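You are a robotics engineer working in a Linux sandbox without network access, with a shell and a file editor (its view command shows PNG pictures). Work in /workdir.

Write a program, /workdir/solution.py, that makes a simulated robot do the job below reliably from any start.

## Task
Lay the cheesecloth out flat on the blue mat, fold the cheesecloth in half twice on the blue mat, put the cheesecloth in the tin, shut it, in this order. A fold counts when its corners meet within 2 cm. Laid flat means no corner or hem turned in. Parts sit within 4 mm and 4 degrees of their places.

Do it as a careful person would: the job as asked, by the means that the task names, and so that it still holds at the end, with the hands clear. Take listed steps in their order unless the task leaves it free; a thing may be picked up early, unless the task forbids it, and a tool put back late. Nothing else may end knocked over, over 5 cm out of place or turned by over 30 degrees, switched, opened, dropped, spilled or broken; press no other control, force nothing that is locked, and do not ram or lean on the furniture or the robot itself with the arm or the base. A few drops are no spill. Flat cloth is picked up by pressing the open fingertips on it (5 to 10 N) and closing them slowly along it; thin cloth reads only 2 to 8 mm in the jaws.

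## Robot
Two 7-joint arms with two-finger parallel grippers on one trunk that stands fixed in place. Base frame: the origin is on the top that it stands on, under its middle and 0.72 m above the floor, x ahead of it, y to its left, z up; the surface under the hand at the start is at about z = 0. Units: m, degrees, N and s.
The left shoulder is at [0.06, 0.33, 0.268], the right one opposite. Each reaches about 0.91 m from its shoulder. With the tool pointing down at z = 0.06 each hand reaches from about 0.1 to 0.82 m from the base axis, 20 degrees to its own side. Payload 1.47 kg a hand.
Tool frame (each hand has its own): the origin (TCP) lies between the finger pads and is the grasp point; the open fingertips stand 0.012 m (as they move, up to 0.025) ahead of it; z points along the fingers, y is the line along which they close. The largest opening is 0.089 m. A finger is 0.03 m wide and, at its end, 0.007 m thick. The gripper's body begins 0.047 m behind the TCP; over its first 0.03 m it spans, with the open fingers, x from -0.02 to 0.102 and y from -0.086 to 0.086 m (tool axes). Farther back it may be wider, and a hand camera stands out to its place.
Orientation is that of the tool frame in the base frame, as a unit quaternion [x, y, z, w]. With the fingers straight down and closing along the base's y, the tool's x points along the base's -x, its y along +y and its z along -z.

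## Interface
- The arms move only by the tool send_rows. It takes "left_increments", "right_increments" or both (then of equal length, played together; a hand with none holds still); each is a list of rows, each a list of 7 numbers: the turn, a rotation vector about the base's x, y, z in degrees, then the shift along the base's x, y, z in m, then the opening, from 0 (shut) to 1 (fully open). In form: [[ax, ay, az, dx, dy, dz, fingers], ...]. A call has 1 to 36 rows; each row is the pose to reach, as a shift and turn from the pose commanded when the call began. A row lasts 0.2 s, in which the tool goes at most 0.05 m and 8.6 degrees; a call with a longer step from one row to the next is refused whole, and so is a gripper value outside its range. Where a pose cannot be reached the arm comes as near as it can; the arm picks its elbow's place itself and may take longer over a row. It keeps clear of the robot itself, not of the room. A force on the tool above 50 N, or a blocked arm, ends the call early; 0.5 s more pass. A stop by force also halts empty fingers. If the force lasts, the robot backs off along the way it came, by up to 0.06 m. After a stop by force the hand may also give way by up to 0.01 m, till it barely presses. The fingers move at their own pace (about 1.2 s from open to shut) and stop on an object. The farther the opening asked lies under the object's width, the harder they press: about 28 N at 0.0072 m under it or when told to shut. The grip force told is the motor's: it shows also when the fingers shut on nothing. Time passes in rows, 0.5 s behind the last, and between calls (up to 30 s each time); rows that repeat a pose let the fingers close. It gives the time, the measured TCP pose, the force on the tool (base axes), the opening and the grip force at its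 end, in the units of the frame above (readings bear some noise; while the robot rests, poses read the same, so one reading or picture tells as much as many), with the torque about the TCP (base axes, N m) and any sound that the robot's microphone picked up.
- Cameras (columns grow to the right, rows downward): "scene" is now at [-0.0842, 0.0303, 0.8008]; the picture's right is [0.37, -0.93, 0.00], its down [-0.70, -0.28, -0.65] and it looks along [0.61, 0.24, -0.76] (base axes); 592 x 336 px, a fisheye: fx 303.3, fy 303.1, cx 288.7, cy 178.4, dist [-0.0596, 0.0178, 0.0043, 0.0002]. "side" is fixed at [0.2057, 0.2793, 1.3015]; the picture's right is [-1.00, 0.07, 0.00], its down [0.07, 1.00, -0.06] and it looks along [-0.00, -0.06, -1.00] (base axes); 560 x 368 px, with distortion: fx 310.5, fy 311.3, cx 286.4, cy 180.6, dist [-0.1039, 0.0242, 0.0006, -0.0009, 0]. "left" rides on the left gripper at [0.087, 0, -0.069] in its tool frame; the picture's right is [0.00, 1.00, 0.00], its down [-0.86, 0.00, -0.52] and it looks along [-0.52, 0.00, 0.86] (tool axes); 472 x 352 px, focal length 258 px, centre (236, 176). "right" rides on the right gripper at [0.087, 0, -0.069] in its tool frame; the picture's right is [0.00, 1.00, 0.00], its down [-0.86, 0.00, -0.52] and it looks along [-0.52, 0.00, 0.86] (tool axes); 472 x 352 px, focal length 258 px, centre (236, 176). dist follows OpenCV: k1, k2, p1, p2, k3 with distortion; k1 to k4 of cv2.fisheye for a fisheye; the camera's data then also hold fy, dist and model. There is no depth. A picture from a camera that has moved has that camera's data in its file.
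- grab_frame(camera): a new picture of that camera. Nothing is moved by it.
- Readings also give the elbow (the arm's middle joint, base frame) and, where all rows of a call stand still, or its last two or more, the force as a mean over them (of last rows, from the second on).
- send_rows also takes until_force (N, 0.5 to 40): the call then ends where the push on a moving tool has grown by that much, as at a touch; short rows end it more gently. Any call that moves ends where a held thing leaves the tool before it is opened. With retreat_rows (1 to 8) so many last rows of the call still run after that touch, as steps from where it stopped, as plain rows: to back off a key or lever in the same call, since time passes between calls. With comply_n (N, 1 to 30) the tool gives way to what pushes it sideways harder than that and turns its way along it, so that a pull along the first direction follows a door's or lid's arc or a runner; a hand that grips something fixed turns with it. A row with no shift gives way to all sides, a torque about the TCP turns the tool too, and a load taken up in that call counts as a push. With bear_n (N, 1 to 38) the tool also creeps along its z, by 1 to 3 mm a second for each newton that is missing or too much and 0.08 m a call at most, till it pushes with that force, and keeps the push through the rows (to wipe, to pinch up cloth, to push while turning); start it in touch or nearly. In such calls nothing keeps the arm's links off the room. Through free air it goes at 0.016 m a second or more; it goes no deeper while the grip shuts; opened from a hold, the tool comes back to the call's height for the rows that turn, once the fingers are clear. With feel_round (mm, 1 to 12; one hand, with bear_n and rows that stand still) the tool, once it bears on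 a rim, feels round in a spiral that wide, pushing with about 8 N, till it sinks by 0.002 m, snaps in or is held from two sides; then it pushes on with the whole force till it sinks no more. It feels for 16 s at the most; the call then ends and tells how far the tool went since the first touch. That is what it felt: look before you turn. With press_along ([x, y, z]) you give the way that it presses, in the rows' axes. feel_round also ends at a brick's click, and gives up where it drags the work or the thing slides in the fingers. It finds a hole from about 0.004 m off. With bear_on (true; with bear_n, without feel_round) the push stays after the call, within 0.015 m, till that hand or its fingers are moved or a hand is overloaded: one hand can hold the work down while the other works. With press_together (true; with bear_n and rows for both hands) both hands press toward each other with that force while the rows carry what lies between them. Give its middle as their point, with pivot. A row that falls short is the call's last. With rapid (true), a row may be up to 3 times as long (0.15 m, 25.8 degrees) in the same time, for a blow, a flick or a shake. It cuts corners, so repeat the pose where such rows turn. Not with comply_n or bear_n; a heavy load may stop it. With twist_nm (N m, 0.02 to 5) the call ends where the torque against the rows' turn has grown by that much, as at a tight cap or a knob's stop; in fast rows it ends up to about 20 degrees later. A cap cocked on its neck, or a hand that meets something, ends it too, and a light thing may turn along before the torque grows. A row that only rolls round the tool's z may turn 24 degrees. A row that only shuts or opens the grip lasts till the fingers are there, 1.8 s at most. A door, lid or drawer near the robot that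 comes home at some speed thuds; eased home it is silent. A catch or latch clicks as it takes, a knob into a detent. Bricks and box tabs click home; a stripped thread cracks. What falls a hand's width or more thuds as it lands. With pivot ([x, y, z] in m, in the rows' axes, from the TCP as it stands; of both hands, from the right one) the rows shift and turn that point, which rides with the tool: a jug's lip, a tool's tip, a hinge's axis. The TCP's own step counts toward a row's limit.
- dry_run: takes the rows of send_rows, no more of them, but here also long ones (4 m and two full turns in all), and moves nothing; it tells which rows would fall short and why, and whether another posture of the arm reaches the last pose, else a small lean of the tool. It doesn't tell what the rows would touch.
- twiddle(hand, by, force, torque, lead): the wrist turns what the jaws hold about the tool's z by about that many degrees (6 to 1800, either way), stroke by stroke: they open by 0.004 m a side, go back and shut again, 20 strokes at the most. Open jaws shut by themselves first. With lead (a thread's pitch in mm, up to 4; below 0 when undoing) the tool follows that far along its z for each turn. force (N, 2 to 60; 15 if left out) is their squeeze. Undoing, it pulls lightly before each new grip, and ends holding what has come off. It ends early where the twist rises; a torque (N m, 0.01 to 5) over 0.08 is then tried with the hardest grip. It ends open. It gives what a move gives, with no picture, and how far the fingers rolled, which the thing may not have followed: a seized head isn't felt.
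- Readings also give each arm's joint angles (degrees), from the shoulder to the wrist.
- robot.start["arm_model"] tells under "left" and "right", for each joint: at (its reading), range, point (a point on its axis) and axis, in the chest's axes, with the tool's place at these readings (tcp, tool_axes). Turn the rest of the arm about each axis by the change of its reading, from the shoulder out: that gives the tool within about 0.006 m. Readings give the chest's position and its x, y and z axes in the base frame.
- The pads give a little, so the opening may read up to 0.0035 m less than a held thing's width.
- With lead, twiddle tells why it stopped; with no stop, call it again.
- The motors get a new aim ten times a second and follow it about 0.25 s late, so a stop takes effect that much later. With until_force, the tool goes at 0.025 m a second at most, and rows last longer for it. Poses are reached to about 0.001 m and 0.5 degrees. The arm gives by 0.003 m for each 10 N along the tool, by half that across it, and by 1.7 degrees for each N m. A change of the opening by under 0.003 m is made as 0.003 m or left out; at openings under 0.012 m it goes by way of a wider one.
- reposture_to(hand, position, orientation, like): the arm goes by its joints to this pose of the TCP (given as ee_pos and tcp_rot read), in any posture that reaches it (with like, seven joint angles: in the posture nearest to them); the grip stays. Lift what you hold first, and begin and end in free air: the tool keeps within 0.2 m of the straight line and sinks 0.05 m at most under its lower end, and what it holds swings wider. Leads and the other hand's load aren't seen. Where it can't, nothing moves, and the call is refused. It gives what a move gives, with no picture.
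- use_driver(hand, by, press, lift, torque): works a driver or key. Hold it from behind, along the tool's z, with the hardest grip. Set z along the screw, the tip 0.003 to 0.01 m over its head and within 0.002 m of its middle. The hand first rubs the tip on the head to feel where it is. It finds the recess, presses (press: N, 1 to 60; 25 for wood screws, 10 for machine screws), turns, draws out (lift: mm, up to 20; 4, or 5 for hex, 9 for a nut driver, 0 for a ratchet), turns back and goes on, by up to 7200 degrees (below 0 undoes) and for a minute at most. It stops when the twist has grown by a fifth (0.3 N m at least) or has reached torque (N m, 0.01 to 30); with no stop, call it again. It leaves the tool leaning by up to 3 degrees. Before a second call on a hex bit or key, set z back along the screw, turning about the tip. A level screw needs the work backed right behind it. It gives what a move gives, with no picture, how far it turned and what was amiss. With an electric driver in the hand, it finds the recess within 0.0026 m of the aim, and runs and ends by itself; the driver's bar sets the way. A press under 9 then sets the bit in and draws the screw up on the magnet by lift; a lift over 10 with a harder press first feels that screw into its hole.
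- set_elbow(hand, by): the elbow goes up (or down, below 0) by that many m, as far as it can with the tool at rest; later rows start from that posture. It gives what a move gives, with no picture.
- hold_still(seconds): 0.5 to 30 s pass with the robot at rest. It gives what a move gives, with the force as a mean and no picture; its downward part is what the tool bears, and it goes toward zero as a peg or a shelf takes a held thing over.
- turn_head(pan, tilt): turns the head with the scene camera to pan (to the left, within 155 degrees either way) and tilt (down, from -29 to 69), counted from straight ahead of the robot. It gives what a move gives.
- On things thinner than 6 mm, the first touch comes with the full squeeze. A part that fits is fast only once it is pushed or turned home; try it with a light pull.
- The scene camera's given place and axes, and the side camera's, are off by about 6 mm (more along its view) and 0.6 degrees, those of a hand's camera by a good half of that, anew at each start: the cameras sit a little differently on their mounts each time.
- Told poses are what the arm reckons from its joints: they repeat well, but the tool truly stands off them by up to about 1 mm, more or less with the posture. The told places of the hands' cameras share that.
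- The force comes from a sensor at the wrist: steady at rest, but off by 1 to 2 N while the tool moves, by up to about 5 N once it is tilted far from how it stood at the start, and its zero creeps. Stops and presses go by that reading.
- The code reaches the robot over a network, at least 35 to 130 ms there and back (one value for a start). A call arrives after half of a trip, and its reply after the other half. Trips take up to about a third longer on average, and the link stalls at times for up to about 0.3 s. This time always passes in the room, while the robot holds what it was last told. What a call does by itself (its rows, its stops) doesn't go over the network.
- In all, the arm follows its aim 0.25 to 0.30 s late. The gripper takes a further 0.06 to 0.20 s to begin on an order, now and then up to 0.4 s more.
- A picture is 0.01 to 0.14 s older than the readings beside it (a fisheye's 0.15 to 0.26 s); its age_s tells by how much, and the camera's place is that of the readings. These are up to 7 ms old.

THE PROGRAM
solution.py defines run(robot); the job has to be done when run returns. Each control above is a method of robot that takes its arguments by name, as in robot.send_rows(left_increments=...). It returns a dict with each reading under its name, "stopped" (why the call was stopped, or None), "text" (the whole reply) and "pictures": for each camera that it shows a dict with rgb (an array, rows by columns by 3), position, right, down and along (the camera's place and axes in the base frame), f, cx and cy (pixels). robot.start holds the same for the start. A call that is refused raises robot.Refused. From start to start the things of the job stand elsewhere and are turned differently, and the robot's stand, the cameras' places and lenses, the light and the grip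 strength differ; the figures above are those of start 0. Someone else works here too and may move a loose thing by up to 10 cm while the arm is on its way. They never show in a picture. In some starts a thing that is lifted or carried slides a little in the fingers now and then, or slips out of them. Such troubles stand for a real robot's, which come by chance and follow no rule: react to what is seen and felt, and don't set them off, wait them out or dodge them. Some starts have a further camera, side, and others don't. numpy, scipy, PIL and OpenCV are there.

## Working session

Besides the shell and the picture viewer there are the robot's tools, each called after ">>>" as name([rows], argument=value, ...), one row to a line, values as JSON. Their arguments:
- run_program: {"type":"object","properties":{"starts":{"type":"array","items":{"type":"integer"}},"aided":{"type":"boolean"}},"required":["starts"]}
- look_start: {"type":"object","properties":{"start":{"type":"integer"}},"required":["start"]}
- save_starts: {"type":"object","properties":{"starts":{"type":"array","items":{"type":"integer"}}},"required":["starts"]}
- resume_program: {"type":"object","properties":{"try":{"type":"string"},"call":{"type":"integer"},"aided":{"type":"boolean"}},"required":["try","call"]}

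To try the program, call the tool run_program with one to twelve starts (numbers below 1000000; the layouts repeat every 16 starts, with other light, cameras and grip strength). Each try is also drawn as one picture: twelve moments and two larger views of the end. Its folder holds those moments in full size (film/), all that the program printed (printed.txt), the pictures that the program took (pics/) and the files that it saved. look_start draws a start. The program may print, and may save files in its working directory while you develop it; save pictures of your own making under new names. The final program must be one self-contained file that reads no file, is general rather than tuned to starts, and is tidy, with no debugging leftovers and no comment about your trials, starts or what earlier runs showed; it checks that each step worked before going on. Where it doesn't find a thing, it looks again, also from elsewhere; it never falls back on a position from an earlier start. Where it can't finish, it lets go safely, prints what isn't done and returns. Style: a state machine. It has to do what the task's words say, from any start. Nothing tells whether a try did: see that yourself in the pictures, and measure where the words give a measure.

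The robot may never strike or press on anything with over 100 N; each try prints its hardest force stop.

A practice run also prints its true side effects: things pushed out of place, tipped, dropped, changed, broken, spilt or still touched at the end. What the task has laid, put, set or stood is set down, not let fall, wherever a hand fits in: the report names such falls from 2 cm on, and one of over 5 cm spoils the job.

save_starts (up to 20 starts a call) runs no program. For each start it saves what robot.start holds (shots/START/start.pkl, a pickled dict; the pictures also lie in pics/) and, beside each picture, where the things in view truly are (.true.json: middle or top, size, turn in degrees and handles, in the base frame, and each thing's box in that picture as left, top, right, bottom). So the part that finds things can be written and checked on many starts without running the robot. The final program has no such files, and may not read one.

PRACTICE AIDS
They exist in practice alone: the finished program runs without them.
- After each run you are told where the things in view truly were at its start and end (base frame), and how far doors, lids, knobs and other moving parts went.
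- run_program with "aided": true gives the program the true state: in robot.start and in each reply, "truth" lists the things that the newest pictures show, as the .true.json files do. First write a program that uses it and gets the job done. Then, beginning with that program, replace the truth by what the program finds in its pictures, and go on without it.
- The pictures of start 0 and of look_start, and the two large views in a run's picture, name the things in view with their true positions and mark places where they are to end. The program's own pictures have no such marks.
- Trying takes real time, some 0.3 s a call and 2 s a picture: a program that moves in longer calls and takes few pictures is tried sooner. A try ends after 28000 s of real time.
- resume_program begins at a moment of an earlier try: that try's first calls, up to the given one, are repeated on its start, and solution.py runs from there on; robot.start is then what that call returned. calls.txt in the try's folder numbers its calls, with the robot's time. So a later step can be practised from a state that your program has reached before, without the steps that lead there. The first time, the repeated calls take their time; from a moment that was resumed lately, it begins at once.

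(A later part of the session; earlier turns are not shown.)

```bash
cd /workdir; cat src/b_body.py; cat src/c_see.py
```

```text
# ---------------------------------------------------------------- the arms

class Body:
    """Moves the arms. It keeps them from stretching fully, winding up, or backing an elbow into the room."""
    ROW = 0.2

    def __init__(self, robot):
        self.robot, self.now = robot, dict(robot.start)
        chest = np.array(robot.start['chest position'])
        self.model = {h: ArmModel(h, robot.start['arm_model'][h], chest) for h in HANDS}
        self.grip = {h: min(1.0, self.gap(h) / JAW) for h in HANDS}
        self.elbow_limit = -0.05

    def gap(self, hand):
        return self.now[hand + '_finger_gap']

    def joints(self, hand):
        return self.now[hand + '_joint angles']

    def pose(self, hand):
        pos, rot = np.array(self.now[hand + '_ee_pos']), Rotation.from_quat(self.now[hand + '_tcp_rot'])
        z = rot.apply([0, 0, 1])
        lean = unit(heading(z)) * math.degrees(math.atan2(length(z[:2]), -z[2]))
        yaw = heading((Rotation.from_rotvec([-lean[1], lean[0], 0], degrees=True) * rot).apply([-1, 0, 0]))
        wound = azimuth(hand, pos) - 180 + self.joints(hand)[6] * (1 if hand == 'left' else -1)
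        return Pose(pos, wound + wrap(yaw - wound), lean)

    def call(self, control, **arguments):
        try:
            reply = getattr(self.robot, control)(**arguments)
        except self.robot.Refused as refusal:
            raise Setback(f'{control} was refused: {refusal}') from None
        self.now.update(reply)
        return reply

    def picture(self, camera):
        return self.call('grab_frame', camera=camera)['pictures'][camera]

    def sound(self, posture, spare=0.0):
        """Whether a posture keeps within the limits; spare (0 to 1) asks for room beyond them."""
        joints, elbow, error = posture
        return (error < 0.004 and 20 + 30 * spare < joints[3] < 178 - 8 * spare and abs(joints[6]) < 174 - 4 * spare
                and elbow[0] > max(self.elbow_limit + 0.04, -0.04) * spare + self.elbow_limit * (1 - spare))

    def easy(self, hand, pose):
        return self.sound(self.model[hand].upright(pose), 1.0)

    def eased(self, hand, place, yaw, way=None):
        """The fingertips at a place, the tool leaning no more than the arm needs: along way, or else radially."""
        way = unit(azimuth(hand, place)) if way is None else way
        sign = 1 if length(np.asarray(place)[:2] - SHOULDER[hand]) > 0.45 else -1
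        for lean in range(0, 50, 5):
            pose = Pose.tips_at(place, yaw, sign * lean * way)
            if self.easy(hand, pose):
                return pose
        raise Setback(f'the {hand} hand does not reach {np.round(place, 2)}')

    def route(self, goals, speed, turn):
        """Rows for each hand through its poses; the hands pass their poses together."""
        goals = {h: g if isinstance(g, list) else [g] for h, g in goals.items()}
        last, rows = {h: self.pose(h) for h in goals}, {h: [] for h in goals}
        for i in range(max(map(len, goals.values()))):
            ahead = {h: g[min(i, len(g) - 1)] for h, g in goals.items()}
            seconds = max(max(length(ahead[h].pos - last[h].pos) / speed,
                              math.hypot(ahead[h].yaw - last[h].yaw, length(ahead[h].lean - last[h].lean)) / turn)
                          for h in goals)
            count = max(1, math.ceil(seconds / self.ROW))
            for h in goals:
                rows[h] += [last[h].toward(ahead[h], k / count) for k in range(1, count + 1)]
            last = ahead
        return rows

    def passable(self, hand, rows):
        joints = self.joints(hand)
        for pose in rows:
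            posture = self.model[hand].solve(joints, pose, 4)
            joints = posture[0]
            if not self.sound(posture):
                return False
        return True

    def play(self, rows, grips=None, **options):
        """Sends the rows, in as many calls as it takes. grips gives each hand's opening, one for all rows or one each."""
        count = len(next(iter(rows.values())))
        grips = {h: np.broadcast_to((grips or {}).get(h, self.grip[h]), count) for h in rows}
        done = 0
        while done < count:
            starts = {h: self.pose(h) for h in rows}
            end = min(count, done + 36)
            end = next((i for i in range(done + 1, end) if any(abs(rows[h][i].yaw - starts[h].yaw) > 150 for h in rows)), end)
            increments = {h + '_increments': [[*(pose.rot * starts[h].rot.inv()).as_rotvec(degrees=True).tolist(),
                                               *(pose.pos - starts[h].pos).tolist(), float(grip)]
                                              for pose, grip in zip(rows[h][done:end], grips[h][done:end])] for h in rows}
            self.grip.update({h: float(grips[h][end - 1]) for h in rows})
            reply = self.call('send_rows', **increments, **options)
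            if reply['stopped']:
                break
            done = end
        return reply

    def move(self, goals, speed=0.22, turn=38, grips=None, wait=0, **options):
        """Moves the hands along straight lines. With a stop asked for in options, tells whether that stop came."""
        rows = self.route(goals, speed, turn)
        for hand, poses in rows.items():
            if not self.passable(hand, poses):
                raise Setback(f'the {hand} arm cannot go straight to {poses[-1].pos.round(2)}')
            poses += poses[-1:] * wait
        stopped = self.play(rows, grips, **options)['stopped']
        if stopped and not options:
            raise Setback(stopped)
        for hand, poses in rows.items():
            if not options and length(poses[-1].pos - self.pose(hand).pos) > 0.015:
                raise Setback(f'the {hand} hand fell short of {poses[-1].pos.round(2)}')
        return bool(stopped)

    def go(self, hand, pose, grip=None):
        """Takes an empty hand to a pose, from free air to free air."""
        here = self.pose(hand)
        posture = self.model[hand].upright(pose)
        if not self.sound(posture):
            raise Setback(f'the {hand} hand does not reach {pose.pos.round(2)}')
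        near = length(pose.pos - here.pos) < 0.35 and abs(pose.yaw - here.yaw) < 70 and abs(self.joints(hand)[2]) < 25
        if near and self.passable(hand, self.route({hand: pose}, 0.22, 38)[hand]):
            self.move({hand: pose}, grips=None if grip is None else {hand: grip})
            return
        self.call('reposture_to', hand=hand, position=pose.pos.tolist(), orientation=pose.rot.as_quat().tolist(),
                  like=posture[0].tolist())
        if grip is not None and abs(grip - self.grip[hand]) > 0.05:
            self.set_grips({hand: grip})

    def set_grips(self, grips):
        self.call('send_rows', **{h + '_increments': [[0] * 6 + [grip]] for h, grip in grips.items()})
        self.grip.update(grips)

    def view_pose(self, hand, point, height, yaws=None):
        """An easy pose from which the hand's camera, that high up, has the point in the part of its picture above the fingers."""
        here, options = self.pose(hand), []
        for yaw in yaws if yaws is not None else [here.yaw, *range(-360, 0, 45)]:
            yaw = wrist_yaw(hand, point, yaw)
            for lean in (15, 0, 30, -15):
                eye = np.r_[point[:2] - unit(yaw) * height * math.tan(math.radians(22 - lean)), height]
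                pose = Pose.placing(EYE, eye, yaw, -unit(yaw) * lean)
                options.append((abs(yaw - here.yaw) + 3 * abs(lean - 12) + 200 * length(pose.pos - here.pos), pose))
        for _, pose in sorted(options, key=lambda option: option[0]):
            if self.easy(hand, pose):
                return pose
        raise Setback(f'the {hand} camera cannot be brought over {np.round(point, 2)}')


# ---------------------------------------------------------------- seeing

def project(camera, points):
    """Where points of the base frame fall in the picture of a hand's camera."""
    offset = np.asarray(points, float) - camera['position']
    depth = np.maximum(offset @ camera['along'], 1e-6)
    return np.stack([camera['cx'] - 0.5 + camera['f'] * (offset @ camera['right']) / depth,
                     camera['cy'] - 0.5 + camera['f'] * (offset @ camera['down']) / depth], -1)


def blueness(rgb):
    """A measure of hue that shade does not change: least on wood, more on cloth and metal, most on the mat."""
    logs = np.log(cv2.GaussianBlur(rgb.astype(np.float32), (0, 0), 0.7) + 4)
    return logs[..., 2] - 0.5 * (logs[..., 0] + logs[..., 1])


def disc(radius):
    return cv2.getStructuringElement(cv2.MORPH_ELLIPSE, (2 * radius + 1, 2 * radius + 1))


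def opened(mask, radius):
    return cv2.morphologyEx(mask.astype(np.uint8), cv2.MORPH_OPEN, disc(radius)) > 0


def grown(mask, radius):
    return cv2.dilate(mask.astype(np.uint8), disc(radius)) > 0


def largest(mask):
    labels, count = ndimage.label(mask)
    return labels == 1 + np.bincount(labels.ravel())[1:].argmax() if count else mask


def unhidden(camera):
    """The pixels that show neither the hand's own fingers nor the feet of the arms and the head."""
    value = camera['rgb'].max(2)
    free = np.zeros(value.shape, np.uint8)
    free[2:-2, 2:-2] = 1
    dark = value < 0.42 * np.percentile(value, 75)
    dark[:205] = False
    labels, _ = ndimage.label(opened(dark, 2))
    free[grown(np.isin(labels, np.setdiff1d(labels[-12:], [0])), 4)] = 0
    ring = np.array([unit(a) for a in range(0, 360, 20)])
    posts = [(SHOULDER[h], radius, top) for h in HANDS for radius, top in ((0.066, 0.012), (0.05, 0.2))]
    for middle, radius, top in posts + [(np.array([-0.01, 0.0]), 0.075, 0.12)]:
        points = np.array([[*(middle + radius * d), z] for d in ring for z in (0, top)])
        points = points[(points - camera['position']) @ camera['along'] > 0.02]
        if len(points) > 2:
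            cv2.fillConvexPoly(free, cv2.convexHull(project(camera, points).round().astype(np.int32)), 0)
    return free


class TopView:
    """A picture redrawn as from straight above on one level, in cells of 1 mm: rows run along x, columns along y."""
    CELL = 0.001

    def __init__(self, camera, level, low, high):
        self.camera, self.level, self.origin = camera, level, np.array(low, float)
        self.x, self.y = np.meshgrid(*(np.arange(a, b, self.CELL) for a, b in zip(low, high)), indexing='ij')
        self.pixels = project(camera, np.stack([self.x, self.y, np.full_like(self.x, level)], -1)).astype(np.float32)
        self.seen = self.warp(unhidden(camera).astype(np.float32)) > 0.99
        self.blue = self.warp(blueness(camera['rgb']))

    def warp(self, image):
        return cv2.remap(image, self.pixels[..., 0], self.pixels[..., 1], cv2.INTER_LINEAR)

    def place(self, cells):
        return self.origin + np.asarray(cells, float)[..., ::-1] * self.CELL

    def cell(self, places):
        return ((np.asarray(places) - self.origin) / self.CELL)[..., ::-1]

    def sample(self, image, places):
        cells = self.cell(places)
        return ndimage.map_coordinates(image.astype(np.float32), [cells[..., 1], cells[..., 0]], order=1)

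    def wood(self):
        """The blueness of the table."""
        values = self.blue[self.seen]
        return float(np.median(values[values < np.percentile(values, 3) + 0.11]))

    def outline(self, mask):
        """The edge of a mask as points 1 mm apart, anticlockwise."""
        contours = cv2.findContours(mask.astype(np.uint8), cv2.RETR_EXTERNAL, cv2.CHAIN_APPROX_NONE)[0]
        points = ndimage.gaussian_filter1d(self.place(max(contours, key=len)[:, 0]), 1.2, axis=0, mode='wrap')
        if cross(points, np.roll(points, -1, 0)).sum() < 0:
            points = points[::-1]
        points = np.vstack([points, points[:1]])
        along = np.r_[0, np.cumsum(np.linalg.norm(np.diff(points, axis=0), axis=1))]
        steps = np.arange(0, along[-1], self.CELL)
        return np.stack([np.interp(steps, along, points[:, k]) for k in (0, 1)], 1)


def fit_line(points):
    middle = points.mean(0)
    way = np.linalg.svd(points - middle, full_matrices=False)[2][0]
    return middle, way if way @ (points[-1] - points[0]) > 0 else -way


def meet(a, b):
    return a[0] + a[1] * cross(b[0] - a[0], b[1]) / cross(a[1], b[1])


@dataclass
class Corner:
    """A corner of the cloth's outline. Its hems run from the tip; the second lies anticlockwise of the first."""
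    tip: np.ndarray
    hems: tuple
    runs: tuple = (0.0, 0.0)        # how far each hem stays straight
    score: float = 0.0              # near 1 for a true corner that lies flat, less for the end of a fold

    @property
    def angle(self):
        return math.degrees(math.atan2(cross(*self.hems), self.hems[0] @ self.hems[1]))

    @property
    def out(self):
        return -direction(self.hems[0] + self.hems[1])


def straight_run(points):
    """How many of the points lie on a line from the first on."""
    count = 10
    while count < len(points):
        middle, way = fit_line(points[:count + 2])
        if np.abs(cross(points[:count + 2] - middle, way)).max() > 0.0012 + 0.00002 * count:
            break
        count += 2 + count // 20
    return count


class Cloth:
    """The cloth in one view: its outline and the corners of that."""

    def __init__(self, view, mask):
        self.view, self.mask, self.edge = view, mask, view.outline(mask)
        self.area = mask.sum() * view.CELL ** 2
        self.middle = np.array([view.x[mask].mean(), view.y[mask].mean()])
        self.in_sight = view.sample(ndimage.distance_transform_edt(view.seen) * view.CELL, self.edge) > 0.005
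        self.corners = sorted(self.find_corners(), key=lambda corner: -corner.score)

    @classmethod
    def find(cls, view, wood, table):
        blue = view.blue - wood
        core = largest(opened((blue > 0.11) & (blue < 0.30) & view.seen & table, 4))
        if core.sum() < 2500:
            return None
        labels, _ = ndimage.label(opened((blue > 0.10) & (blue < 0.5) & view.seen & table, 2) & grown(core, 12))
        return cls(view, ndimage.binary_fill_holes(labels == np.bincount(labels[core]).argmax()))

    def find_corners(self):
        edge, count = self.edge, len(self.edge)
        before, after = edge - np.roll(edge, 9, 0), np.roll(edge, -9, 0) - edge
        bend = np.degrees(np.arctan2(cross(before, after), (before * after).sum(1)))
        for i in np.flatnonzero((bend > 38) & (bend == ndimage.maximum_filter1d(bend, 19, mode='wrap')) & self.in_sight):
            sides = [edge[(i + sign * np.arange(4, min(420, count // 2))) % count] for sign in (1, -1)]
            runs = [straight_run(side) for side in sides]
            lines = [fit_line(side[:min(run, 36)]) for side, run in zip(sides, runs)]
            corner = Corner(edge[i], (lines[0][1], lines[1][1]), tuple((run + 4) * 0.001 for run in runs))
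            if 25 < corner.angle < 140:
                corner.tip = meet(*lines)
                blunt = np.linalg.norm(edge - corner.tip, axis=1).min()
                corner.score = min(1, min(corner.runs) / 0.035) \
                    * math.exp(-((corner.angle - 90) / 18) ** 2 - (max(0, blunt - 0.0025) / 0.002) ** 2)
                yield corner

    def corner_toward(self, way, reach=0.025):
        """The best corner at the cloth's far end in a direction; where there is none, one made up at that end."""
        end = self.edge[np.argmax(self.edge @ way)]
        there = [c for c in self.corners if (end - c.tip) @ way < reach and c.score > 0.08]
        return there[0] if there else Corner(end, (unit(heading(way) + 135), unit(heading(way) - 135)))
```

```bash
cd /workdir; cat src/d_job.py; cat src/z_dev.py; cat src/x1.py; cat dev/mock.py
```

```text
# ---------------------------------------------------------------- the job

MAT_TOP = 0.003
PINCH = 0.45            # the opening from which flat cloth is pinched up
PINCH_AT = 0.026        # the middle of a pinch, along the hem that the jaws close along ...
PINCH_IN = 0.012        # ... and in from that hem
TAIL = PINCH_AT + PINCH * JAW / 2       # the cloth that a pinch takes up, with its loose end


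class Job:
    def __init__(self, robot):
        self.body = Body(robot)
        self.wood = {}
        self.twist = {}         # for a hand that holds cloth: its yaw less the heading in which the cloth leaves it
        self.side = 0.29

    # ---- looking

    def table_view(self, hand):
        return TopView(self.body.picture(hand), MAT_TOP, (0.0, -0.5), (self.edge_x, self.mat_high[1] + 0.02))

    def see_cloth(self, hand, point, height, yaws=None):
        self.body.go(hand, self.body.view_pose(hand, np.asarray(point), height, yaws), 1.0)
        view = self.table_view(hand)
        self.wood.setdefault(hand, view.wood())
        cloth = Cloth.find(view, self.wood[hand], True)
        if cloth is None:
            raise Setback('the cloth is not in sight')
        return cloth

    # ---- handling cloth

    def pinch(self, spots, level=MAT_TOP, opening=PINCH):
        """Pinches up the cloth. For each hand: the place, the way in which the jaws close and the cloth leaves them,
        and the yaw that suits best."""
        body, poses = self.body, {}
        for hand, (place, way, suits) in spots.items():
            yaws = [wrist_yaw(hand, place, heading(way) + turn) for turn in (90, -90)]
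            yaw = min((y for y in yaws if abs(y - azimuth(hand, place) + 180) < 165), key=lambda y: abs(y - suits))
            self.twist[hand] = yaw - heading(way)
            poses[hand] = body.eased(hand, [*place, level + 0.004], yaw, self.across(hand, place, yaw))
        for hand, pose in poses.items():
            if abs(pose.yaw - body.pose(hand).yaw) > 60:
                body.go(hand, pose.moved(0.09 * UP))
        body.move({h: pose.moved(0.05 * UP) for h, pose in poses.items()}, grips=dict.fromkeys(poses, opening))
        body.move(poses, speed=0.12)
        closing = [opening, opening, *np.linspace(opening, 0, 9)[1:-2], 0.0]
        body.call('send_rows', bear_n=7, **{h + '_increments': [[0] * 6 + [float(g)] for g in closing] for h in poses})
        body.grip.update(dict.fromkeys(poses, 0.0))
        body.move({h: pose.moved(0.025 * UP) for h, pose in poses.items()})
        self.check_hold(poses)

    @staticmethod
    def across(hand, place, yaw):
        """The way, away from the shoulder, in which the tool can lean with both fingertips still level."""
        return unit(yaw) * math.copysign(1, unit(yaw) @ unit(azimuth(hand, place)))

    def check_hold(self, hands):
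        for hand in hands:
            if self.body.gap(hand) < 0.0007:
                raise Setback(f'the {hand} hand holds no cloth')

    @staticmethod
    def corner_spot(corner, hem, suits, along=PINCH_AT):
        """A pinch at a corner that closes along its first (0) or second (1) hem."""
        return corner.tip + corner.hems[hem] * along + corner.hems[1 - hem] * PINCH_IN, corner.hems[hem], suits

    def yaw_for(self, hand, way):
        """The yaw at which the cloth leaves a hand's jaws with that heading."""
        return wrist_yaw(hand, [0.35, 0.1], way + self.twist[hand])

    def let_go(self, hands, opening=PINCH + 0.1):
        body = self.body
        here = {h: body.pose(h) for h in hands}
        rise = {h: abs(p.rot.apply([0, opening * JAW / 2, 0])[2]) for h, p in here.items()}
        body.play({h: [p.moved(rise[h] * k / 3 * UP) for k in (1, 2, 3, 3, 3)] for h, p in here.items()},
                  {h: np.array([1, 2, 3, 4, 4]) * opening / 4 for h in hands})
        body.move({h: p.moved((rise[h] + 0.07) * UP) for h, p in here.items()})

    def stretch(self, most):
        """Draws the hands apart till the cloth between them is taut; gives their distance."""
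        body = self.body
        here = {h: body.pose(h) for h in HANDS}
        way = direction(here['left'].tips - here['right'].tips)
        taut = body.move({'left': here['left'].moved(way * most / 2), 'right': here['right'].moved(-way * most / 2)},
                         speed=0.025, until_force=2.5)
        self.check_hold(HANDS)
        return length(body.pose('left').tips - body.pose('right').tips), taut

    def both(self, x, y, z, span, yaws, way=None):
        """Poses for both hands, side by side."""
        return {h: self.body.eased(h, [x, y + sign * span / 2, z], yaw, way) for h, sign, yaw in zip(HANDS, (1, -1), yaws)}

    def carry(self, *stages, **options):
        self.body.move({h: [stage[h] for stage in stages] for h in stages[0]}, **options)
        self.check_hold(stages[0])

    # ---- states

    def draw_out(self):
        """Takes the heap by its best corner and draws it out; the opposite corner trails behind."""
        body = self.body
        cloth = self.see_cloth('right', self.cloth_at + [0.03, 0], 0.33)
        corner = max(cloth.corners, key=lambda c: c.score * min(sum(c.runs), 0.2) * length(c.tip - cloth.middle))
        self.pinch({'right': self.corner_spot(corner, 0, -180)}, 0.0)
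        x = float(np.clip(self.edge_x - 0.15, 0.32, 0.38))
        here = body.pose('right')
        yaw = self.yaw_for('right', 45)
        top = body.eased('right', [x, 0.14, 0.35], yaw)
        self.carry({'right': body.eased('right', here.tips * 0.6 + top.tips * 0.4 + 0.08 * UP, (here.yaw + top.yaw) / 2)}, {'right': top}, wait=2)
        self.carry({'right': body.eased('right', [x, -0.17, 0.04], yaw)}, {'right': body.eased('right', [x, -0.25, 0.02], yaw)}, speed=0.18)
        return 'halve'

    def halve(self):
        """Takes the trailing corner too and lays the cloth down as a triangle, one side corner standing out."""
        body = self.body
        held = body.pose('right').tips[:2]
        cloth = self.see_cloth('left', held + [0, 0.3], 0.3, [-135, -180, -90])
        corner = cloth.corner_toward(direction(cloth.edge[np.argmax(np.linalg.norm(cloth.edge - held, axis=1))] - held))
        spot = self.corner_spot(corner, 1, -160, float(np.clip(corner.runs[1] - 0.03, PINCH_AT, 0.06)))
        self.pinch({'left': spot}, 0.0)
        yaws, y = (self.yaw_for('left', -45), self.yaw_for('right', 45)), 0.0
        span = min(length(spot[0] - held), 0.30)
        start = max(0.175, self.edge_x - 0.31)
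        self.carry(self.both(0.35, y, 0.26, span, yaws))
        span = self.stretch(0.12)[0] - 0.015
        self.carry(self.both(start, y, 0.26, span, yaws), wait=2)
        end = self.edge_x - 0.025
        self.carry(self.both(start + 0.16, y, 0.07, span, yaws), self.both(end, y, 0.012, span, yaws), speed=0.15)
        self.let_go(['left'])
        return 'take_side_corner'

    def take_side_corner(self):
        body = self.body
        held = body.pose('right').tips[:2]
        cloth = self.see_cloth('left', held + [-0.15, 0.17], 0.3, [-225, -180, -135])
        corner = cloth.corner_toward(unit(180))
        self.pinch({'left': self.corner_spot(corner, 1, -200)}, 0.0)
        return 'lay'

    def lay(self):
        """With two neighbouring corners held: lets the cloth hang, then draws it over the table's edge onto the mat."""
        body = self.body
        yaws, way = [self.yaw_for(h, 0) for h in HANDS], unit(0)
        here = {h: body.pose(h) for h in HANDS}
        span = min(length(here['left'].tips - here['right'].tips), self.side - 0.05)
        y = self.mat_low[1] + 0.015 + self.side / 2
        hang = self.both(self.edge_x - 0.08, y - 0.05, 0.29, span, yaws, way)
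        self.carry({h: body.eased(h, (here[h].tips * 2 + hang[h].tips) / 3 + 0.06 * UP, (2 * here[h].yaw + hang[h].yaw) / 3) for h in HANDS}, hang)
        span = self.stretch(0.10)[0] - 0.008
        self.dev('hang')
        drop = self.side - TAIL
        self.carry(self.both(self.edge_x + 0.04, y, drop + 0.03, span, yaws, way),
                   self.both(self.edge_x + 0.04, y, drop - 0.04, span, yaws, way), wait=2)
        end = self.mat_high[0] - 0.012 - drop
        self.carry(self.both(self.edge_x - 0.07, y, 0.11, span, yaws, way), self.both(end + 0.08, y, 0.035, span, yaws, way),
                   self.both(end, y, MAT_TOP + 0.006, span, yaws, way), speed=0.12)
        self.let_go(HANDS)
        self.cloth_at = np.array([end - TAIL + self.side / 2, y])
        return 'inspect'


import time, pickle, os, traceback, builtins
np.set_printoptions(precision=3, suppress=True, linewidth=200)
T0 = time.time()
def log(*a):
    with open('log.txt', 'a') as F: builtins.print(*a, file=F)
def start_no(): return int(os.getcwd().split('start')[-1].split('_')[0])
def truth(body, name, key=None):
    for t in body.now.get('truth') or []:
        if t['name'] == name and (key is None or key in t): return t
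def own(body):
    c = truth(body, 'cheesecloth')
    return c and np.array(c['own_corners'])
_call = Body.call
_n = [0]
def call(self, control, **a):
    t = self.now['time']
    r = _call(self, control, **a)
    extra = [l[:160] for l in r['text'].split('\n') if not l.startswith(('time', 'left_', 'right_', 'chest', 'head', 'right joints', 'left joints', 'taken', 'hardest', 'stops so'))]
    who = '<'.join(f.name for f in traceback.extract_stack()[-2:-6:-1] if f.name not in ('play', '<module>'))
    with open('moves.txt', 'a') as F:
        builtins.print(f"{self.now['time']:.1f} +{self.now['time']-t:.1f} {control} {who}", *[f"| {h[0]} {self.pose(h).tips} {self.pose(h).yaw:.0f} {self.pose(h).lean.round(0)} g{self.gap(h)*1e3:.1f} J{np.array(self.joints(h)).round(0).astype(int).tolist()} F{self.now[h+'_ft_force']}" for h in HANDS if h + '_increments' in a or a.get('hand') == h], *extra, file=F)
    if extra and control != 'dry_run' and 'as much as was asked' not in str(extra): log(f"{self.now['time']:.1f} note", extra)
    if control == 'grab_frame':
        _n[0] += 1
        pickle.dump((r['pictures'][a['camera']], {k: v for k, v in self.now.items() if k not in ('pictures', 'arm_model')}), open(f"p{_n[0]:03d}_{STATE[0]}_{a['camera']}.pkl", 'wb'))
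        c = truth(self, 'cheesecloth') or {}
        log(f"{self.now['time']:.1f} pic {_n[0]} {STATE[0]} own {c.get('own_corners')} open {c.get('lies_open')} top {c.get('top_z')}")
    return r
Body.call = call
import sys
STATE = ['']
Corner.__repr__ = lambda s: f'C({s.tip} ang {s.angle:.0f} out {heading(s.out):.0f} run {s.runs[0]*1e3:.0f},{s.runs[1]*1e3:.0f} sc {s.score:.2f})'
_see = Job.see_cloth
def see(self, *a, **k):
    c = _see(self, *a, **k); o = own(self.body)
    for x in c.corners:
        i = None
        if o is not None:
            d = np.linalg.norm(o[:, :2] - x.tip, axis=1); i = f'= own {d.argmin()} err {((x.tip-o[d.argmin(),:2])*1e3).round(0)}' if d.min() < 0.015 else None
        if x.score > 0.3 or i: log('    ', x, i)
    log(f'     area {c.area:.4f} wood {c.view.wood():.3f}')
    return c
Job.see_cloth = see
def dev(self, tag, cam='scene'):
    s = STATE[0]; STATE[0] = tag; self.body.picture(cam); STATE[0] = s
Job.dev = dev

def park(job, hand):
    b = job.body
    b.go(hand, Pose.tips_at([0.38, 0.55, 0.2], -150) if hand == 'left' else Pose.tips_at([0.40, -0.22, 0.2], -200))

def inspect(job):
    park(job, 'left')
    c = job.cloth = job.see_cloth('right', job.cloth_at, 0.42, [-270, -225, -180])
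    return 'fold1' if truth(job.body, 'cheesecloth')['lies_open'] > 0.8 else None

def arc(b, hand, S, E, yaw, ts, zs):
    return [b.eased(hand, [*(S + (E - S) * t), z], yaw) for t, z in zip(ts, zs)]

def fold1(job):
    b = job.body; c = job.cloth
    FL, FR = c.corner_toward(unit(45)), c.corner_toward(unit(-45))
    spots = {'left': job.corner_spot(FL, 0, -90), 'right': job.corner_spot(FR, 1, -270)}
    job.pinch(spots)
    here = {h: b.pose(h) for h in HANDS}
    d = max(0.02, 0.25 - c.corner_toward(unit(135)).tip[0])
    job.carry({h: b.eased(h, here[h].tips + [d - 0.02, 0, 0.015], here[h].yaw) for h in HANDS}, speed=0.12)
    job.carry({h: b.eased(h, here[h].tips + [d - 0.06, 0, 0.045], here[h].yaw) for h in HANDS}, {h: b.eased(h, here[h].tips + [d - 0.125, 0, 0.058], here[h].yaw) for h in HANDS}, speed=0.12, wait=1)
    job.dev('mid', 'left'); job.dev('mid', 'right')
    o = own(b)[:, :2]; near = o[np.argsort(o[:, 0])[:2]]; near = dict(zip(HANDS, near[np.argsort(-near[:, 1])]))
    w = direction(near['left'] - near['right']); u = np.array([w[1], -w[0]])
    span = length(here['left'].tips - here['right'].tips); mid = (near['left'] + near['right']) / 2 + u * TAIL
    E = {h: mid + s * w * span / 2 for h, s in zip(HANDS, (1, -1))}
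    b.move({h: arc(b, h, b.pose(h).tips[:2], E[h], here[h].yaw, (0.6, 1, 1), (0.055, 0.022, 0.011)) for h in HANDS}, speed=0.1)
    job.dev('land', 'left')
    job.let_go(HANDS)
    job.dev('freed', 'left')
    job.cloth_at = mid + u * 0.03
    park(job, 'right')
    job.cloth = job.see_cloth('left', job.cloth_at, 0.36, [-180, -135, -90])
    return 'fold2'

def fold2(job):
    b = job.body; c = job.cloth
    NL, FL, NR, FR = (c.corner_toward(unit(a)).tip for a in (135, 45, -135, -45))
    L, R = (NL + FL) / 2, (NR + FR) / 2; u = direction(R - L)
    inset = [PINCH_AT, 0.016][start_no() % 2]
    job.pinch({'left': (L + u * inset, u, -180)})
    job.dev('lift', 'left')
    here = b.pose('left')
    b.move({'left': arc(b, 'left', here.tips[:2], R - u * (inset + 0.02), here.yaw, (0.2, 0.5), (0.065, 0.085))}, speed=0.1)
    job.dev('mid', 'left')
    o = own(b)[:, :2]; R = R + u * 0; R = R + u * (o[np.argsort(o[:, 1])[:2]].mean(0) - R) @ np.outer(u, u) * 0 + u * ((o[np.argsort(o[:, 1])[:2]].mean(0) - R) @ u)
    b.move({'left': arc(b, 'left', b.pose('left').tips[:2], R - u * (inset + 0.02), here.yaw, (0.6, 1, 1), (0.06, 0.03, 0.015))}, speed=0.1)
    job.dev('land', 'left')
    job.let_go(['left'])
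    job.cloth = job.see_cloth('left', R - u * 0.07, 0.3, [-180, -135, -90])
    return None

def run(robot):
    job = Job(robot); b = job.body
    mat = np.array(truth(b, 'blue mat')['top'][:2])
    job.mat_low, job.mat_high = mat - [0.19, 0.2], mat + [0.19, 0.2]; job.edge_x = mat[0] + 0.22; b.elbow_limit = mat[0] - 0.39
    job.cloth_at = np.array(truth(b, 'cheesecloth')['centre'][:2])
    b.call('turn_head', pan=15, tilt=55)
    state = 'draw_out'
    try:
        while state:
            STATE[0] = state
            state = globals()[state](job) if state in globals() else getattr(job, state)()
    except Exception:
        log(traceback.format_exc()); print(traceback.format_exc()[-300:])
    print(STATE, round(time.time() - T0))
"""kinematic stand-in for the robot: replays pictures, checks that the program runs"""
import sys,pickle,os,numpy as np,glob
from scipy.spatial.transform import Rotation
src=open('/workdir/solution.py').read(); G={'__name__':'sol'}; 
import types; mod=types.ModuleType('sol'); sys.modules['sol']=mod; G=mod.__dict__; exec(src,G)
n=int(sys.argv[1]); os.makedirs(f'/tmp/mock_start{n}',exist_ok=True); os.chdir(f'/tmp/mock_start{n}')
for f in glob.glob('*'): os.remove(f)
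import json
class R:
    class Refused(Exception): pass
    def __init__(s):
        s.start=pickle.load(open(f'/workdir/shots/{n%16}/start.pkl','rb')); s.start['truth']=json.load(open(f'/workdir/shots/{n%16}/pics/000_scene.true.json'))['things']
        s.now=dict(s.start); s.m={h:G['ArmModel'](h,s.start['arm_model'][h],np.array(s.start['chest position'])) for h in G['HANDS']}
        s.pics=sys.argv[2:]
    def rep(s,dt): s.now['time']+=dt; return {**s.now,'text':'','stopped':None,'pictures':{}}
    def set(s,h,p,r,like=None):
        P=types.SimpleNamespace(pos=p,rot=r); s.now[h+'_joint angles']=s.m[h].solve(like or s.now[h+'_joint angles'],P,8)[0].tolist()
        s.now[h+'_ee_pos']=p.tolist(); s.now[h+'_tcp_rot']=r.as_quat().tolist()
    def send_rows(s,**a):
        for h in G['HANDS']:
            rows=a.get(h+'_increments')
            if not rows: continue
            assert len(rows)<=36; p0=np.array(s.now[h+'_ee_pos']); r0=Rotation.from_quat(s.now[h+'_tcp_rot']); last=(p0,r0)
            for row in rows:
                p,r=p0+row[3:6],Rotation.from_rotvec(row[:3],degrees=True)*r0
                assert np.linalg.norm(p-last[0])<=0.05 and np.degrees((r*last[1].inv()).magnitude())<=8.6 and 0<=row[6]<=1,row
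                s.set(h,p,r); last=(p,r); s.now[h+'_finger_gap']=max(0.003,row[6]*0.0887)
            k=len(rows)
        return s.rep(k*0.2+0.6)
    def reposture_to(s,hand,position,orientation,like): s.set(hand,np.array(position),Rotation.from_quat(orientation),like); return s.rep(3)
    def turn_head(s,**a): return s.rep(1)
    def dry_run(s,**a): return {**s.rep(0.1),'text':'every row is in reach'}
    def grab_frame(s,camera):
        import cv2
        r=s.rep(0.1)
        if camera=='scene': r['pictures']={camera:s.start['pictures']['scene']}; return r
        rot=Rotation.from_quat(s.now[camera+'_tcp_rot']); cam=dict(position=np.array(s.now[camera+'_ee_pos'])+rot.apply([0.087,0,-0.069]),right=rot.apply([0,1,0]),down=rot.apply([-0.856,0,-0.517]),along=rot.apply([-0.517,0,0.856]),f=258.4,cx=236,cy=176)
        T={t['name']:t for t in s.start['truth']}; m=np.array(T['blue mat']['top'][:2]); img=np.zeros((352,472,3),np.uint8); img[:]=(170,140,95)
        def poly(p,c): cv2.fillPoly(img,[(G['project'](cam,np.c_[p,np.full(len(p),0.003)])*16).clip(-1e5,1e5).astype(np.int32)],c,cv2.LINE_AA,4)
        sq=np.array([[1,1],[-1,1],[-1,-1],[1,-1]]); poly(m+sq*[0.19,0.2],(55,85,150))
        st=G['STATE'][0]; far=m[0]+0.19; x=np.clip(far-0.12,0.32,0.38); A=np.array(T['cheesecloth']['own_corners'][3][:2]); U=G['unit']; d=G['heading'](A-T['cheesecloth']['centre'][:2])
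        c=m+[0.033,-0.04]
        shape={'draw_out':np.array([A,A+0.11*U(d+135),A+0.2*U(d+160),A+0.22*U(d+180),A+0.2*U(d+200),A+0.11*U(d+225)]),'halve':np.array([[x,-0.27],[x+0.09,0.0],[x,0.09],[x-0.09,0]]),
          'take_side_corner':np.array([[far,-0.21],[far,0.18],[far-0.21,-0.02]]),'inspect':c+sq*0.145,'fold1':c+[0.07,0]+sq*[0.072,0.145]}.get(st,c+[0.07,-0.07]+sq*0.072)
        poly(shape,(190,180,140)); cam['rgb']=img; r['pictures']={camera:cam}
        if st in('inspect','mid'): T['cheesecloth'].update(lies_open=1,own_corners=np.c_[c+[0.1*(st=='mid'),0]+sq*0.145,np.zeros(4)].tolist())
        return r
G['run'](R())
```

```bash
cd /workdir; ls runs/010_start0 runs/010_start0/pics; cat runs/010_start0/calls.txt | head -80; cat runs/010_start0/log.txt | head -80; cat start0/pics/000_scene.true.json 2>/dev/null | head -100; cat dev/mont.py
```

```text
runs/010_start0:
calls.txt
film
film.png
log.txt
moves.txt
p001_draw_out_right.pkl
p002_halve_left.pkl
p003_take_side_corner_left.pkl
p004_hang_scene.pkl
p005_inspect_right.pkl
p006_mid_left.pkl
p007_mid_right.pkl
p008_land_left.pkl
p009_freed_left.pkl
p010_fold1_left.pkl
p011_lift_left.pkl
p012_mid_left.pkl
p013_land_left.pkl
p014_fold2_left.pkl
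pics
printed.txt
solution.py

runs/010_start0/pics:
000_left.json
000_left.png
000_right.json
000_right.png
000_scene.json
000_scene.png
000_side.json
000_side.png
003_right.json
003_right.png
015_left.json
015_left.png
031_left.json
031_left.png
042_scene.json
042_scene.png
051_right.json
051_right.png
060_left.json
060_left.png
061_right.json
061_right.png
064_left.json
064_left.png
067_left.json
067_left.png
071_left.json
071_left.png
079_left.json
079_left.png
081_left.json
081_left.png
083_left.json
083_left.png
089_left.json
089_left.png
1 1.2 s turn_head
2 3.7 s send_rows
3 3.8 s grab_frame
4 8.1 s reposture_to
5 9.4 s send_rows
6 10.7 s send_rows
7 19.5 s send_rows
8 20.3 s send_rows
9 24.1 s send_rows
10 28.0 s send_rows
11 31.4 s reposture_to
12 31.5 s grab_frame
13 33.7 s send_rows
14 34.9 s send_rows
15 43.3 s send_rows
16 44.1 s send_rows
17 45.9 s send_rows
18 48.3 s send_rows
19 49.9 s send_rows
20 53.3 s send_rows
21 55.9 s send_rows
22 56.9 s send_rows
23 58.9 s send_rows
24 58.9 s grab_frame
25 61.8 s reposture_to
26 63.1 s send_rows
27 64.3 s send_rows
28 68.9 s send_rows
29 69.6 s send_rows
30 72.3 s send_rows
31 74.3 s send_rows
32 74.3 s grab_frame
33 76.5 s send_rows
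34 80.8 s send_rows
35 82.6 s send_rows
36 84.3 s send_rows
37 87.3 s reposture_to
38 89.3 s send_rows
39 89.4 s grab_frame
40 91.9 s send_rows
41 93.3 s send_rows
42 101.7 s send_rows
43 102.6 s send_rows
44 103.4 s send_rows
45 105.4 s send_rows
46 105.4 s grab_frame
47 105.5 s grab_frame
48 108.5 s send_rows
49 108.6 s grab_frame
50 110.5 s send_rows
51 111.5 s send_rows
52 111.6 s grab_frame
53 114.9 s send_rows
54 117.5 s send_rows
55 117.6 s grab_frame
56 120.5 s reposture_to
57 121.9 s send_rows
58 123.1 s send_rows
59 131.7 s send_rows
60 132.6 s send_rows
61 132.7 s grab_frame
62 134.7 s send_rows
63 134.7 s grab_frame
64 136.7 s send_rows
65 136.8 s grab_frame
66 139.2 s send_rows
67 140.2 s send_rows
68 141.5 s reposture_to
69 142.9 s send_rows
70 142.9 s grab_frame
3.7 pic 1 draw_out own [[0.275, -0.187, 0.003], [0.284, -0.099, 0.001], [0.316, -0.063, 0.001], [0.497, -0.163, 0.002]] open 0.32 top 0.051
     C([ 0.503 -0.164] ang 90 out 6 run 116,91 sc 1.00) = own 3 err [ 6. -1.]
     C([ 0.282 -0.09 ] ang 92 out 117 run 49,20 sc 0.56) = own 1 err [-2.  9.]
     C([ 0.321 -0.066] ang 105 out 109 run 39,130 sc 0.49) = own 2 err [ 5. -3.]
     area 0.0282 wood -0.287
31.4 pic 2 halve own [[0.323, -0.018, 0.001], [0.407, 0.123, 0.008], [0.337, -0.079, 0.001], [0.384, -0.255, 0.02]] open 0.49 top 0.034
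     C([0.4   0.122] ang 95 out 83 run 123,109 sc 0.93) = own 1 err [-7. -1.]
     area 0.0457 wood -0.267
58.9 pic 3 take_side_corner own [[0.301, -0.001, 0.004], [0.496, 0.214, 0.006], [0.403, 0.028, 0.004], [0.525, -0.18, 0.012]] open 0.64 top 0.025
     C([0.295 0.003] ang 89 out -177 run 256,184 sc 1.00) = own 0 err [-6.  4.]
     C([ 0.511 -0.194] ang 79 out -108 run 20,33 sc 0.40) None
     area 0.0439 wood -0.268
74.3 pic 4 hang own [[0.458, 0.256, 0.279], [0.478, 0.263, 0.04], [0.46, -0.021, 0.025], [0.465, -0.04, 0.291]] open 0.08 top 0.304
89.3 pic 5 inspect own [[0.225, 0.3, 0.004], [0.509, 0.319, 0.006], [0.527, 0.025, 0.005], [0.248, 0.014, 0.004]] open 0.98 top 0.018
     C([0.528 0.028] ang 91 out -45 run 334,301 sc 1.00) = own 2 err [1. 3.]
     C([0.243 0.015] ang 90 out -137 run 42,42 sc 0.47) = own 3 err [-5.  1.]
     C([0.223 0.31 ] ang 113 out 149 run 256,27 sc 0.14) = own 0 err [-2. 10.]
     area 0.0894 wood -0.301
105.4 pic 6 mid own [[0.246, 0.294, 0.004], [0.394, 0.303, 0.1], [0.41, 0.022, 0.072], [0.271, 0.008, 0.004]] open 0.59 top 0.1
105.4 pic 7 mid own [[0.246, 0.294, 0.004], [0.394, 0.303, 0.1], [0.41, 0.022, 0.072], [0.271, 0.008, 0.004]] open 0.6 top 0.1
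108.5 pic 8 land own [[0.249, 0.292, 0.007], [0.295, 0.277, 0.025], [0.332, -0.002, 0.007], [0.266, 0.003, 0.004]] open 0.5 top 0.025
111.5 pic 9 freed own [[0.249, 0.292, 0.005], [0.291, 0.277, 0.033], [0.331, 0.0, 0.01], [0.266, 0.003, 0.004]] open 0.5 top 0.033
117.5 pic 10 fold1 own [[0.249, 0.292, 0.005], [0.291, 0.277, 0.033], [0.331, 0.0, 0.01], [0.266, 0.003, 0.004]] open 0.5 top 0.033
     C([ 0.258 -0.003] ang 88 out -136 run 39,45 sc 0.99) = own 3 err [-8. -6.]
     C([0.241 0.293] ang 90 out 137 run 317,155 sc 0.98) = own 0 err [-8.  1.]
     C([0.387 0.301] ang 85 out 49 run 155,317 sc 0.67) None
     C([ 0.402 -0.005] ang 80 out -46 run 317,85 sc 0.66) None
     area 0.0442 wood -0.271
132.6 pic 11 lift own [[0.242, 0.301, 0.004], [0.28, 0.274, 0.054], [0.327, 0.021, 0.01], [0.267, 0.016, 0.004]] open 0.49 top 0.057
134.7 pic 12 mid own [[0.241, 0.3, 0.011], [0.285, 0.158, 0.107], [0.326, 0.021, 0.011], [0.267, 0.016, 0.004]] open 0.4 top 0.112
136.7 pic 13 land own [[0.228, 0.207, 0.004], [0.293, 0.069, 0.039], [0.325, 0.022, 0.018], [0.267, 0.016, 0.004]] open 0.32 top 0.041
142.9 pic 14 fold2 own [[0.223, 0.211, 0.004], [0.296, 0.08, 0.043], [0.324, 0.024, 0.016], [0.267, 0.02, 0.004]] open 0.33 top 0.043
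     C([0.405 0.03 ] ang 87 out -44 run 155,146 sc 0.98) None
     C([0.267 0.024] ang 93 out -133 run 146,49 sc 0.91) = own 3 err [-0.  4.]
     C([0.203 0.214] ang 82 out -180 run 65,45 sc 0.41) None
     area 0.0290 wood -0.272
import sys, glob, pickle
from PIL import Image, ImageDraw
def mont(files, out, cols=3, scale=1.0):
    ims=[]
    for f in files:
        if f.endswith('.pkl'): im=Image.fromarray(pickle.load(open(f,'rb'))[0]['rgb'])
        else: im=Image.open(f).convert('RGB')
        if scale!=1: im=im.resize((int(im.width*scale),int(im.height*scale)),Image.LANCZOS)
        ImageDraw.Draw(im).text((3,3),'/'.join(f.split('/')[-3:]).replace('runs/','').replace('pics/',''),fill=(255,0,0)); ims.append(im)
    w=max(i.width for i in ims); h=max(i.height for i in ims)
    cols=min(cols,len(ims))
    W=Image.new('RGB',(w*cols,h*((len(ims)+cols-1)//cols)))
    for i,im in enumerate(ims): W.paste(im,((i%cols)*w,(i//cols)*h))
    W.save(out)
if __name__=='__main__':
    mont(sys.argv[4:], sys.argv[1], int(sys.argv[2]), float(sys.argv[3]))
```

View /workdir/start0/pics/000_side.png

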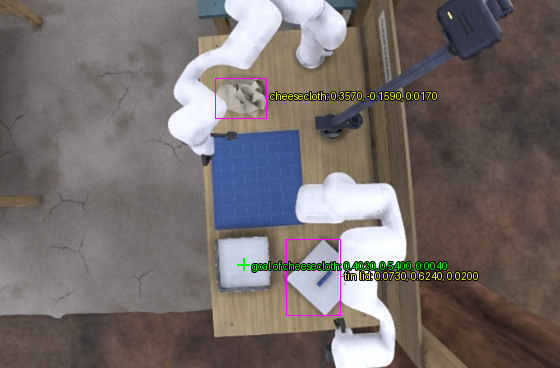

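```bash
cd /workdir; python3 dev/mont.py /tmp/m.png 3 1.0 runs/010_start0/p005*.pkl runs/010_start0/p006*.pkl runs/010_start0/p007*.pkl runs/010_start0/p008*.pkl runs/010_start0/p009*.pkl runs/010_start0/p010*.pkl runs/010_start0/p011*.pkl runs/010_start0/p012*.pkl runs/010_start0/p014*.pkl; cat shots/0/pics/000_scene.true.json | python3 -c "
import json,sys
d=json.load(sys.stdin)
for k,v in d.items():
    if k=='things':
        for t in v: print(t)
    else: print(k,v)"; cat runs/010_start0/printed.txt
```

```text
time_s 0.0
{'name': 'cheesecloth', 'centre': [0.357, -0.159, 0.017], 'corners': [[0.277, -0.201, 0.006], [0.436, -0.227, 0.013], [0.497, -0.163, 0.002], [0.316, -0.063, 0.001]], 'top_z': 0.051, 'own_corners': [[0.275, -0.187, 0.003], [0.284, -0.099, 0.001], [0.316, -0.063, 0.001], [0.497, -0.163, 0.002]], 'lies_open': 0.32, 'box': [366, 232, 430, 301]}
{'name': 'blue mat', 'top': [0.325, 0.2, 0.003], 'size': [0.4, 0.38], 'yaw': 90.0}
{'name': 'tin', 'top': [0.402, 0.54, 0.004], 'size': [0.208, 0.208], 'yaw': 90.0}
{'name': 'tin lid', 'centre': [0.073, 0.624, 0.02], 'size': [0.224, 0.224, 0.04], 'yaw': 43.0, 'tilt': 0, 'foot_top_z': [0.0, 0.04], 'box': [97, 221, 164, 303]}
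['fold2'] 409
```

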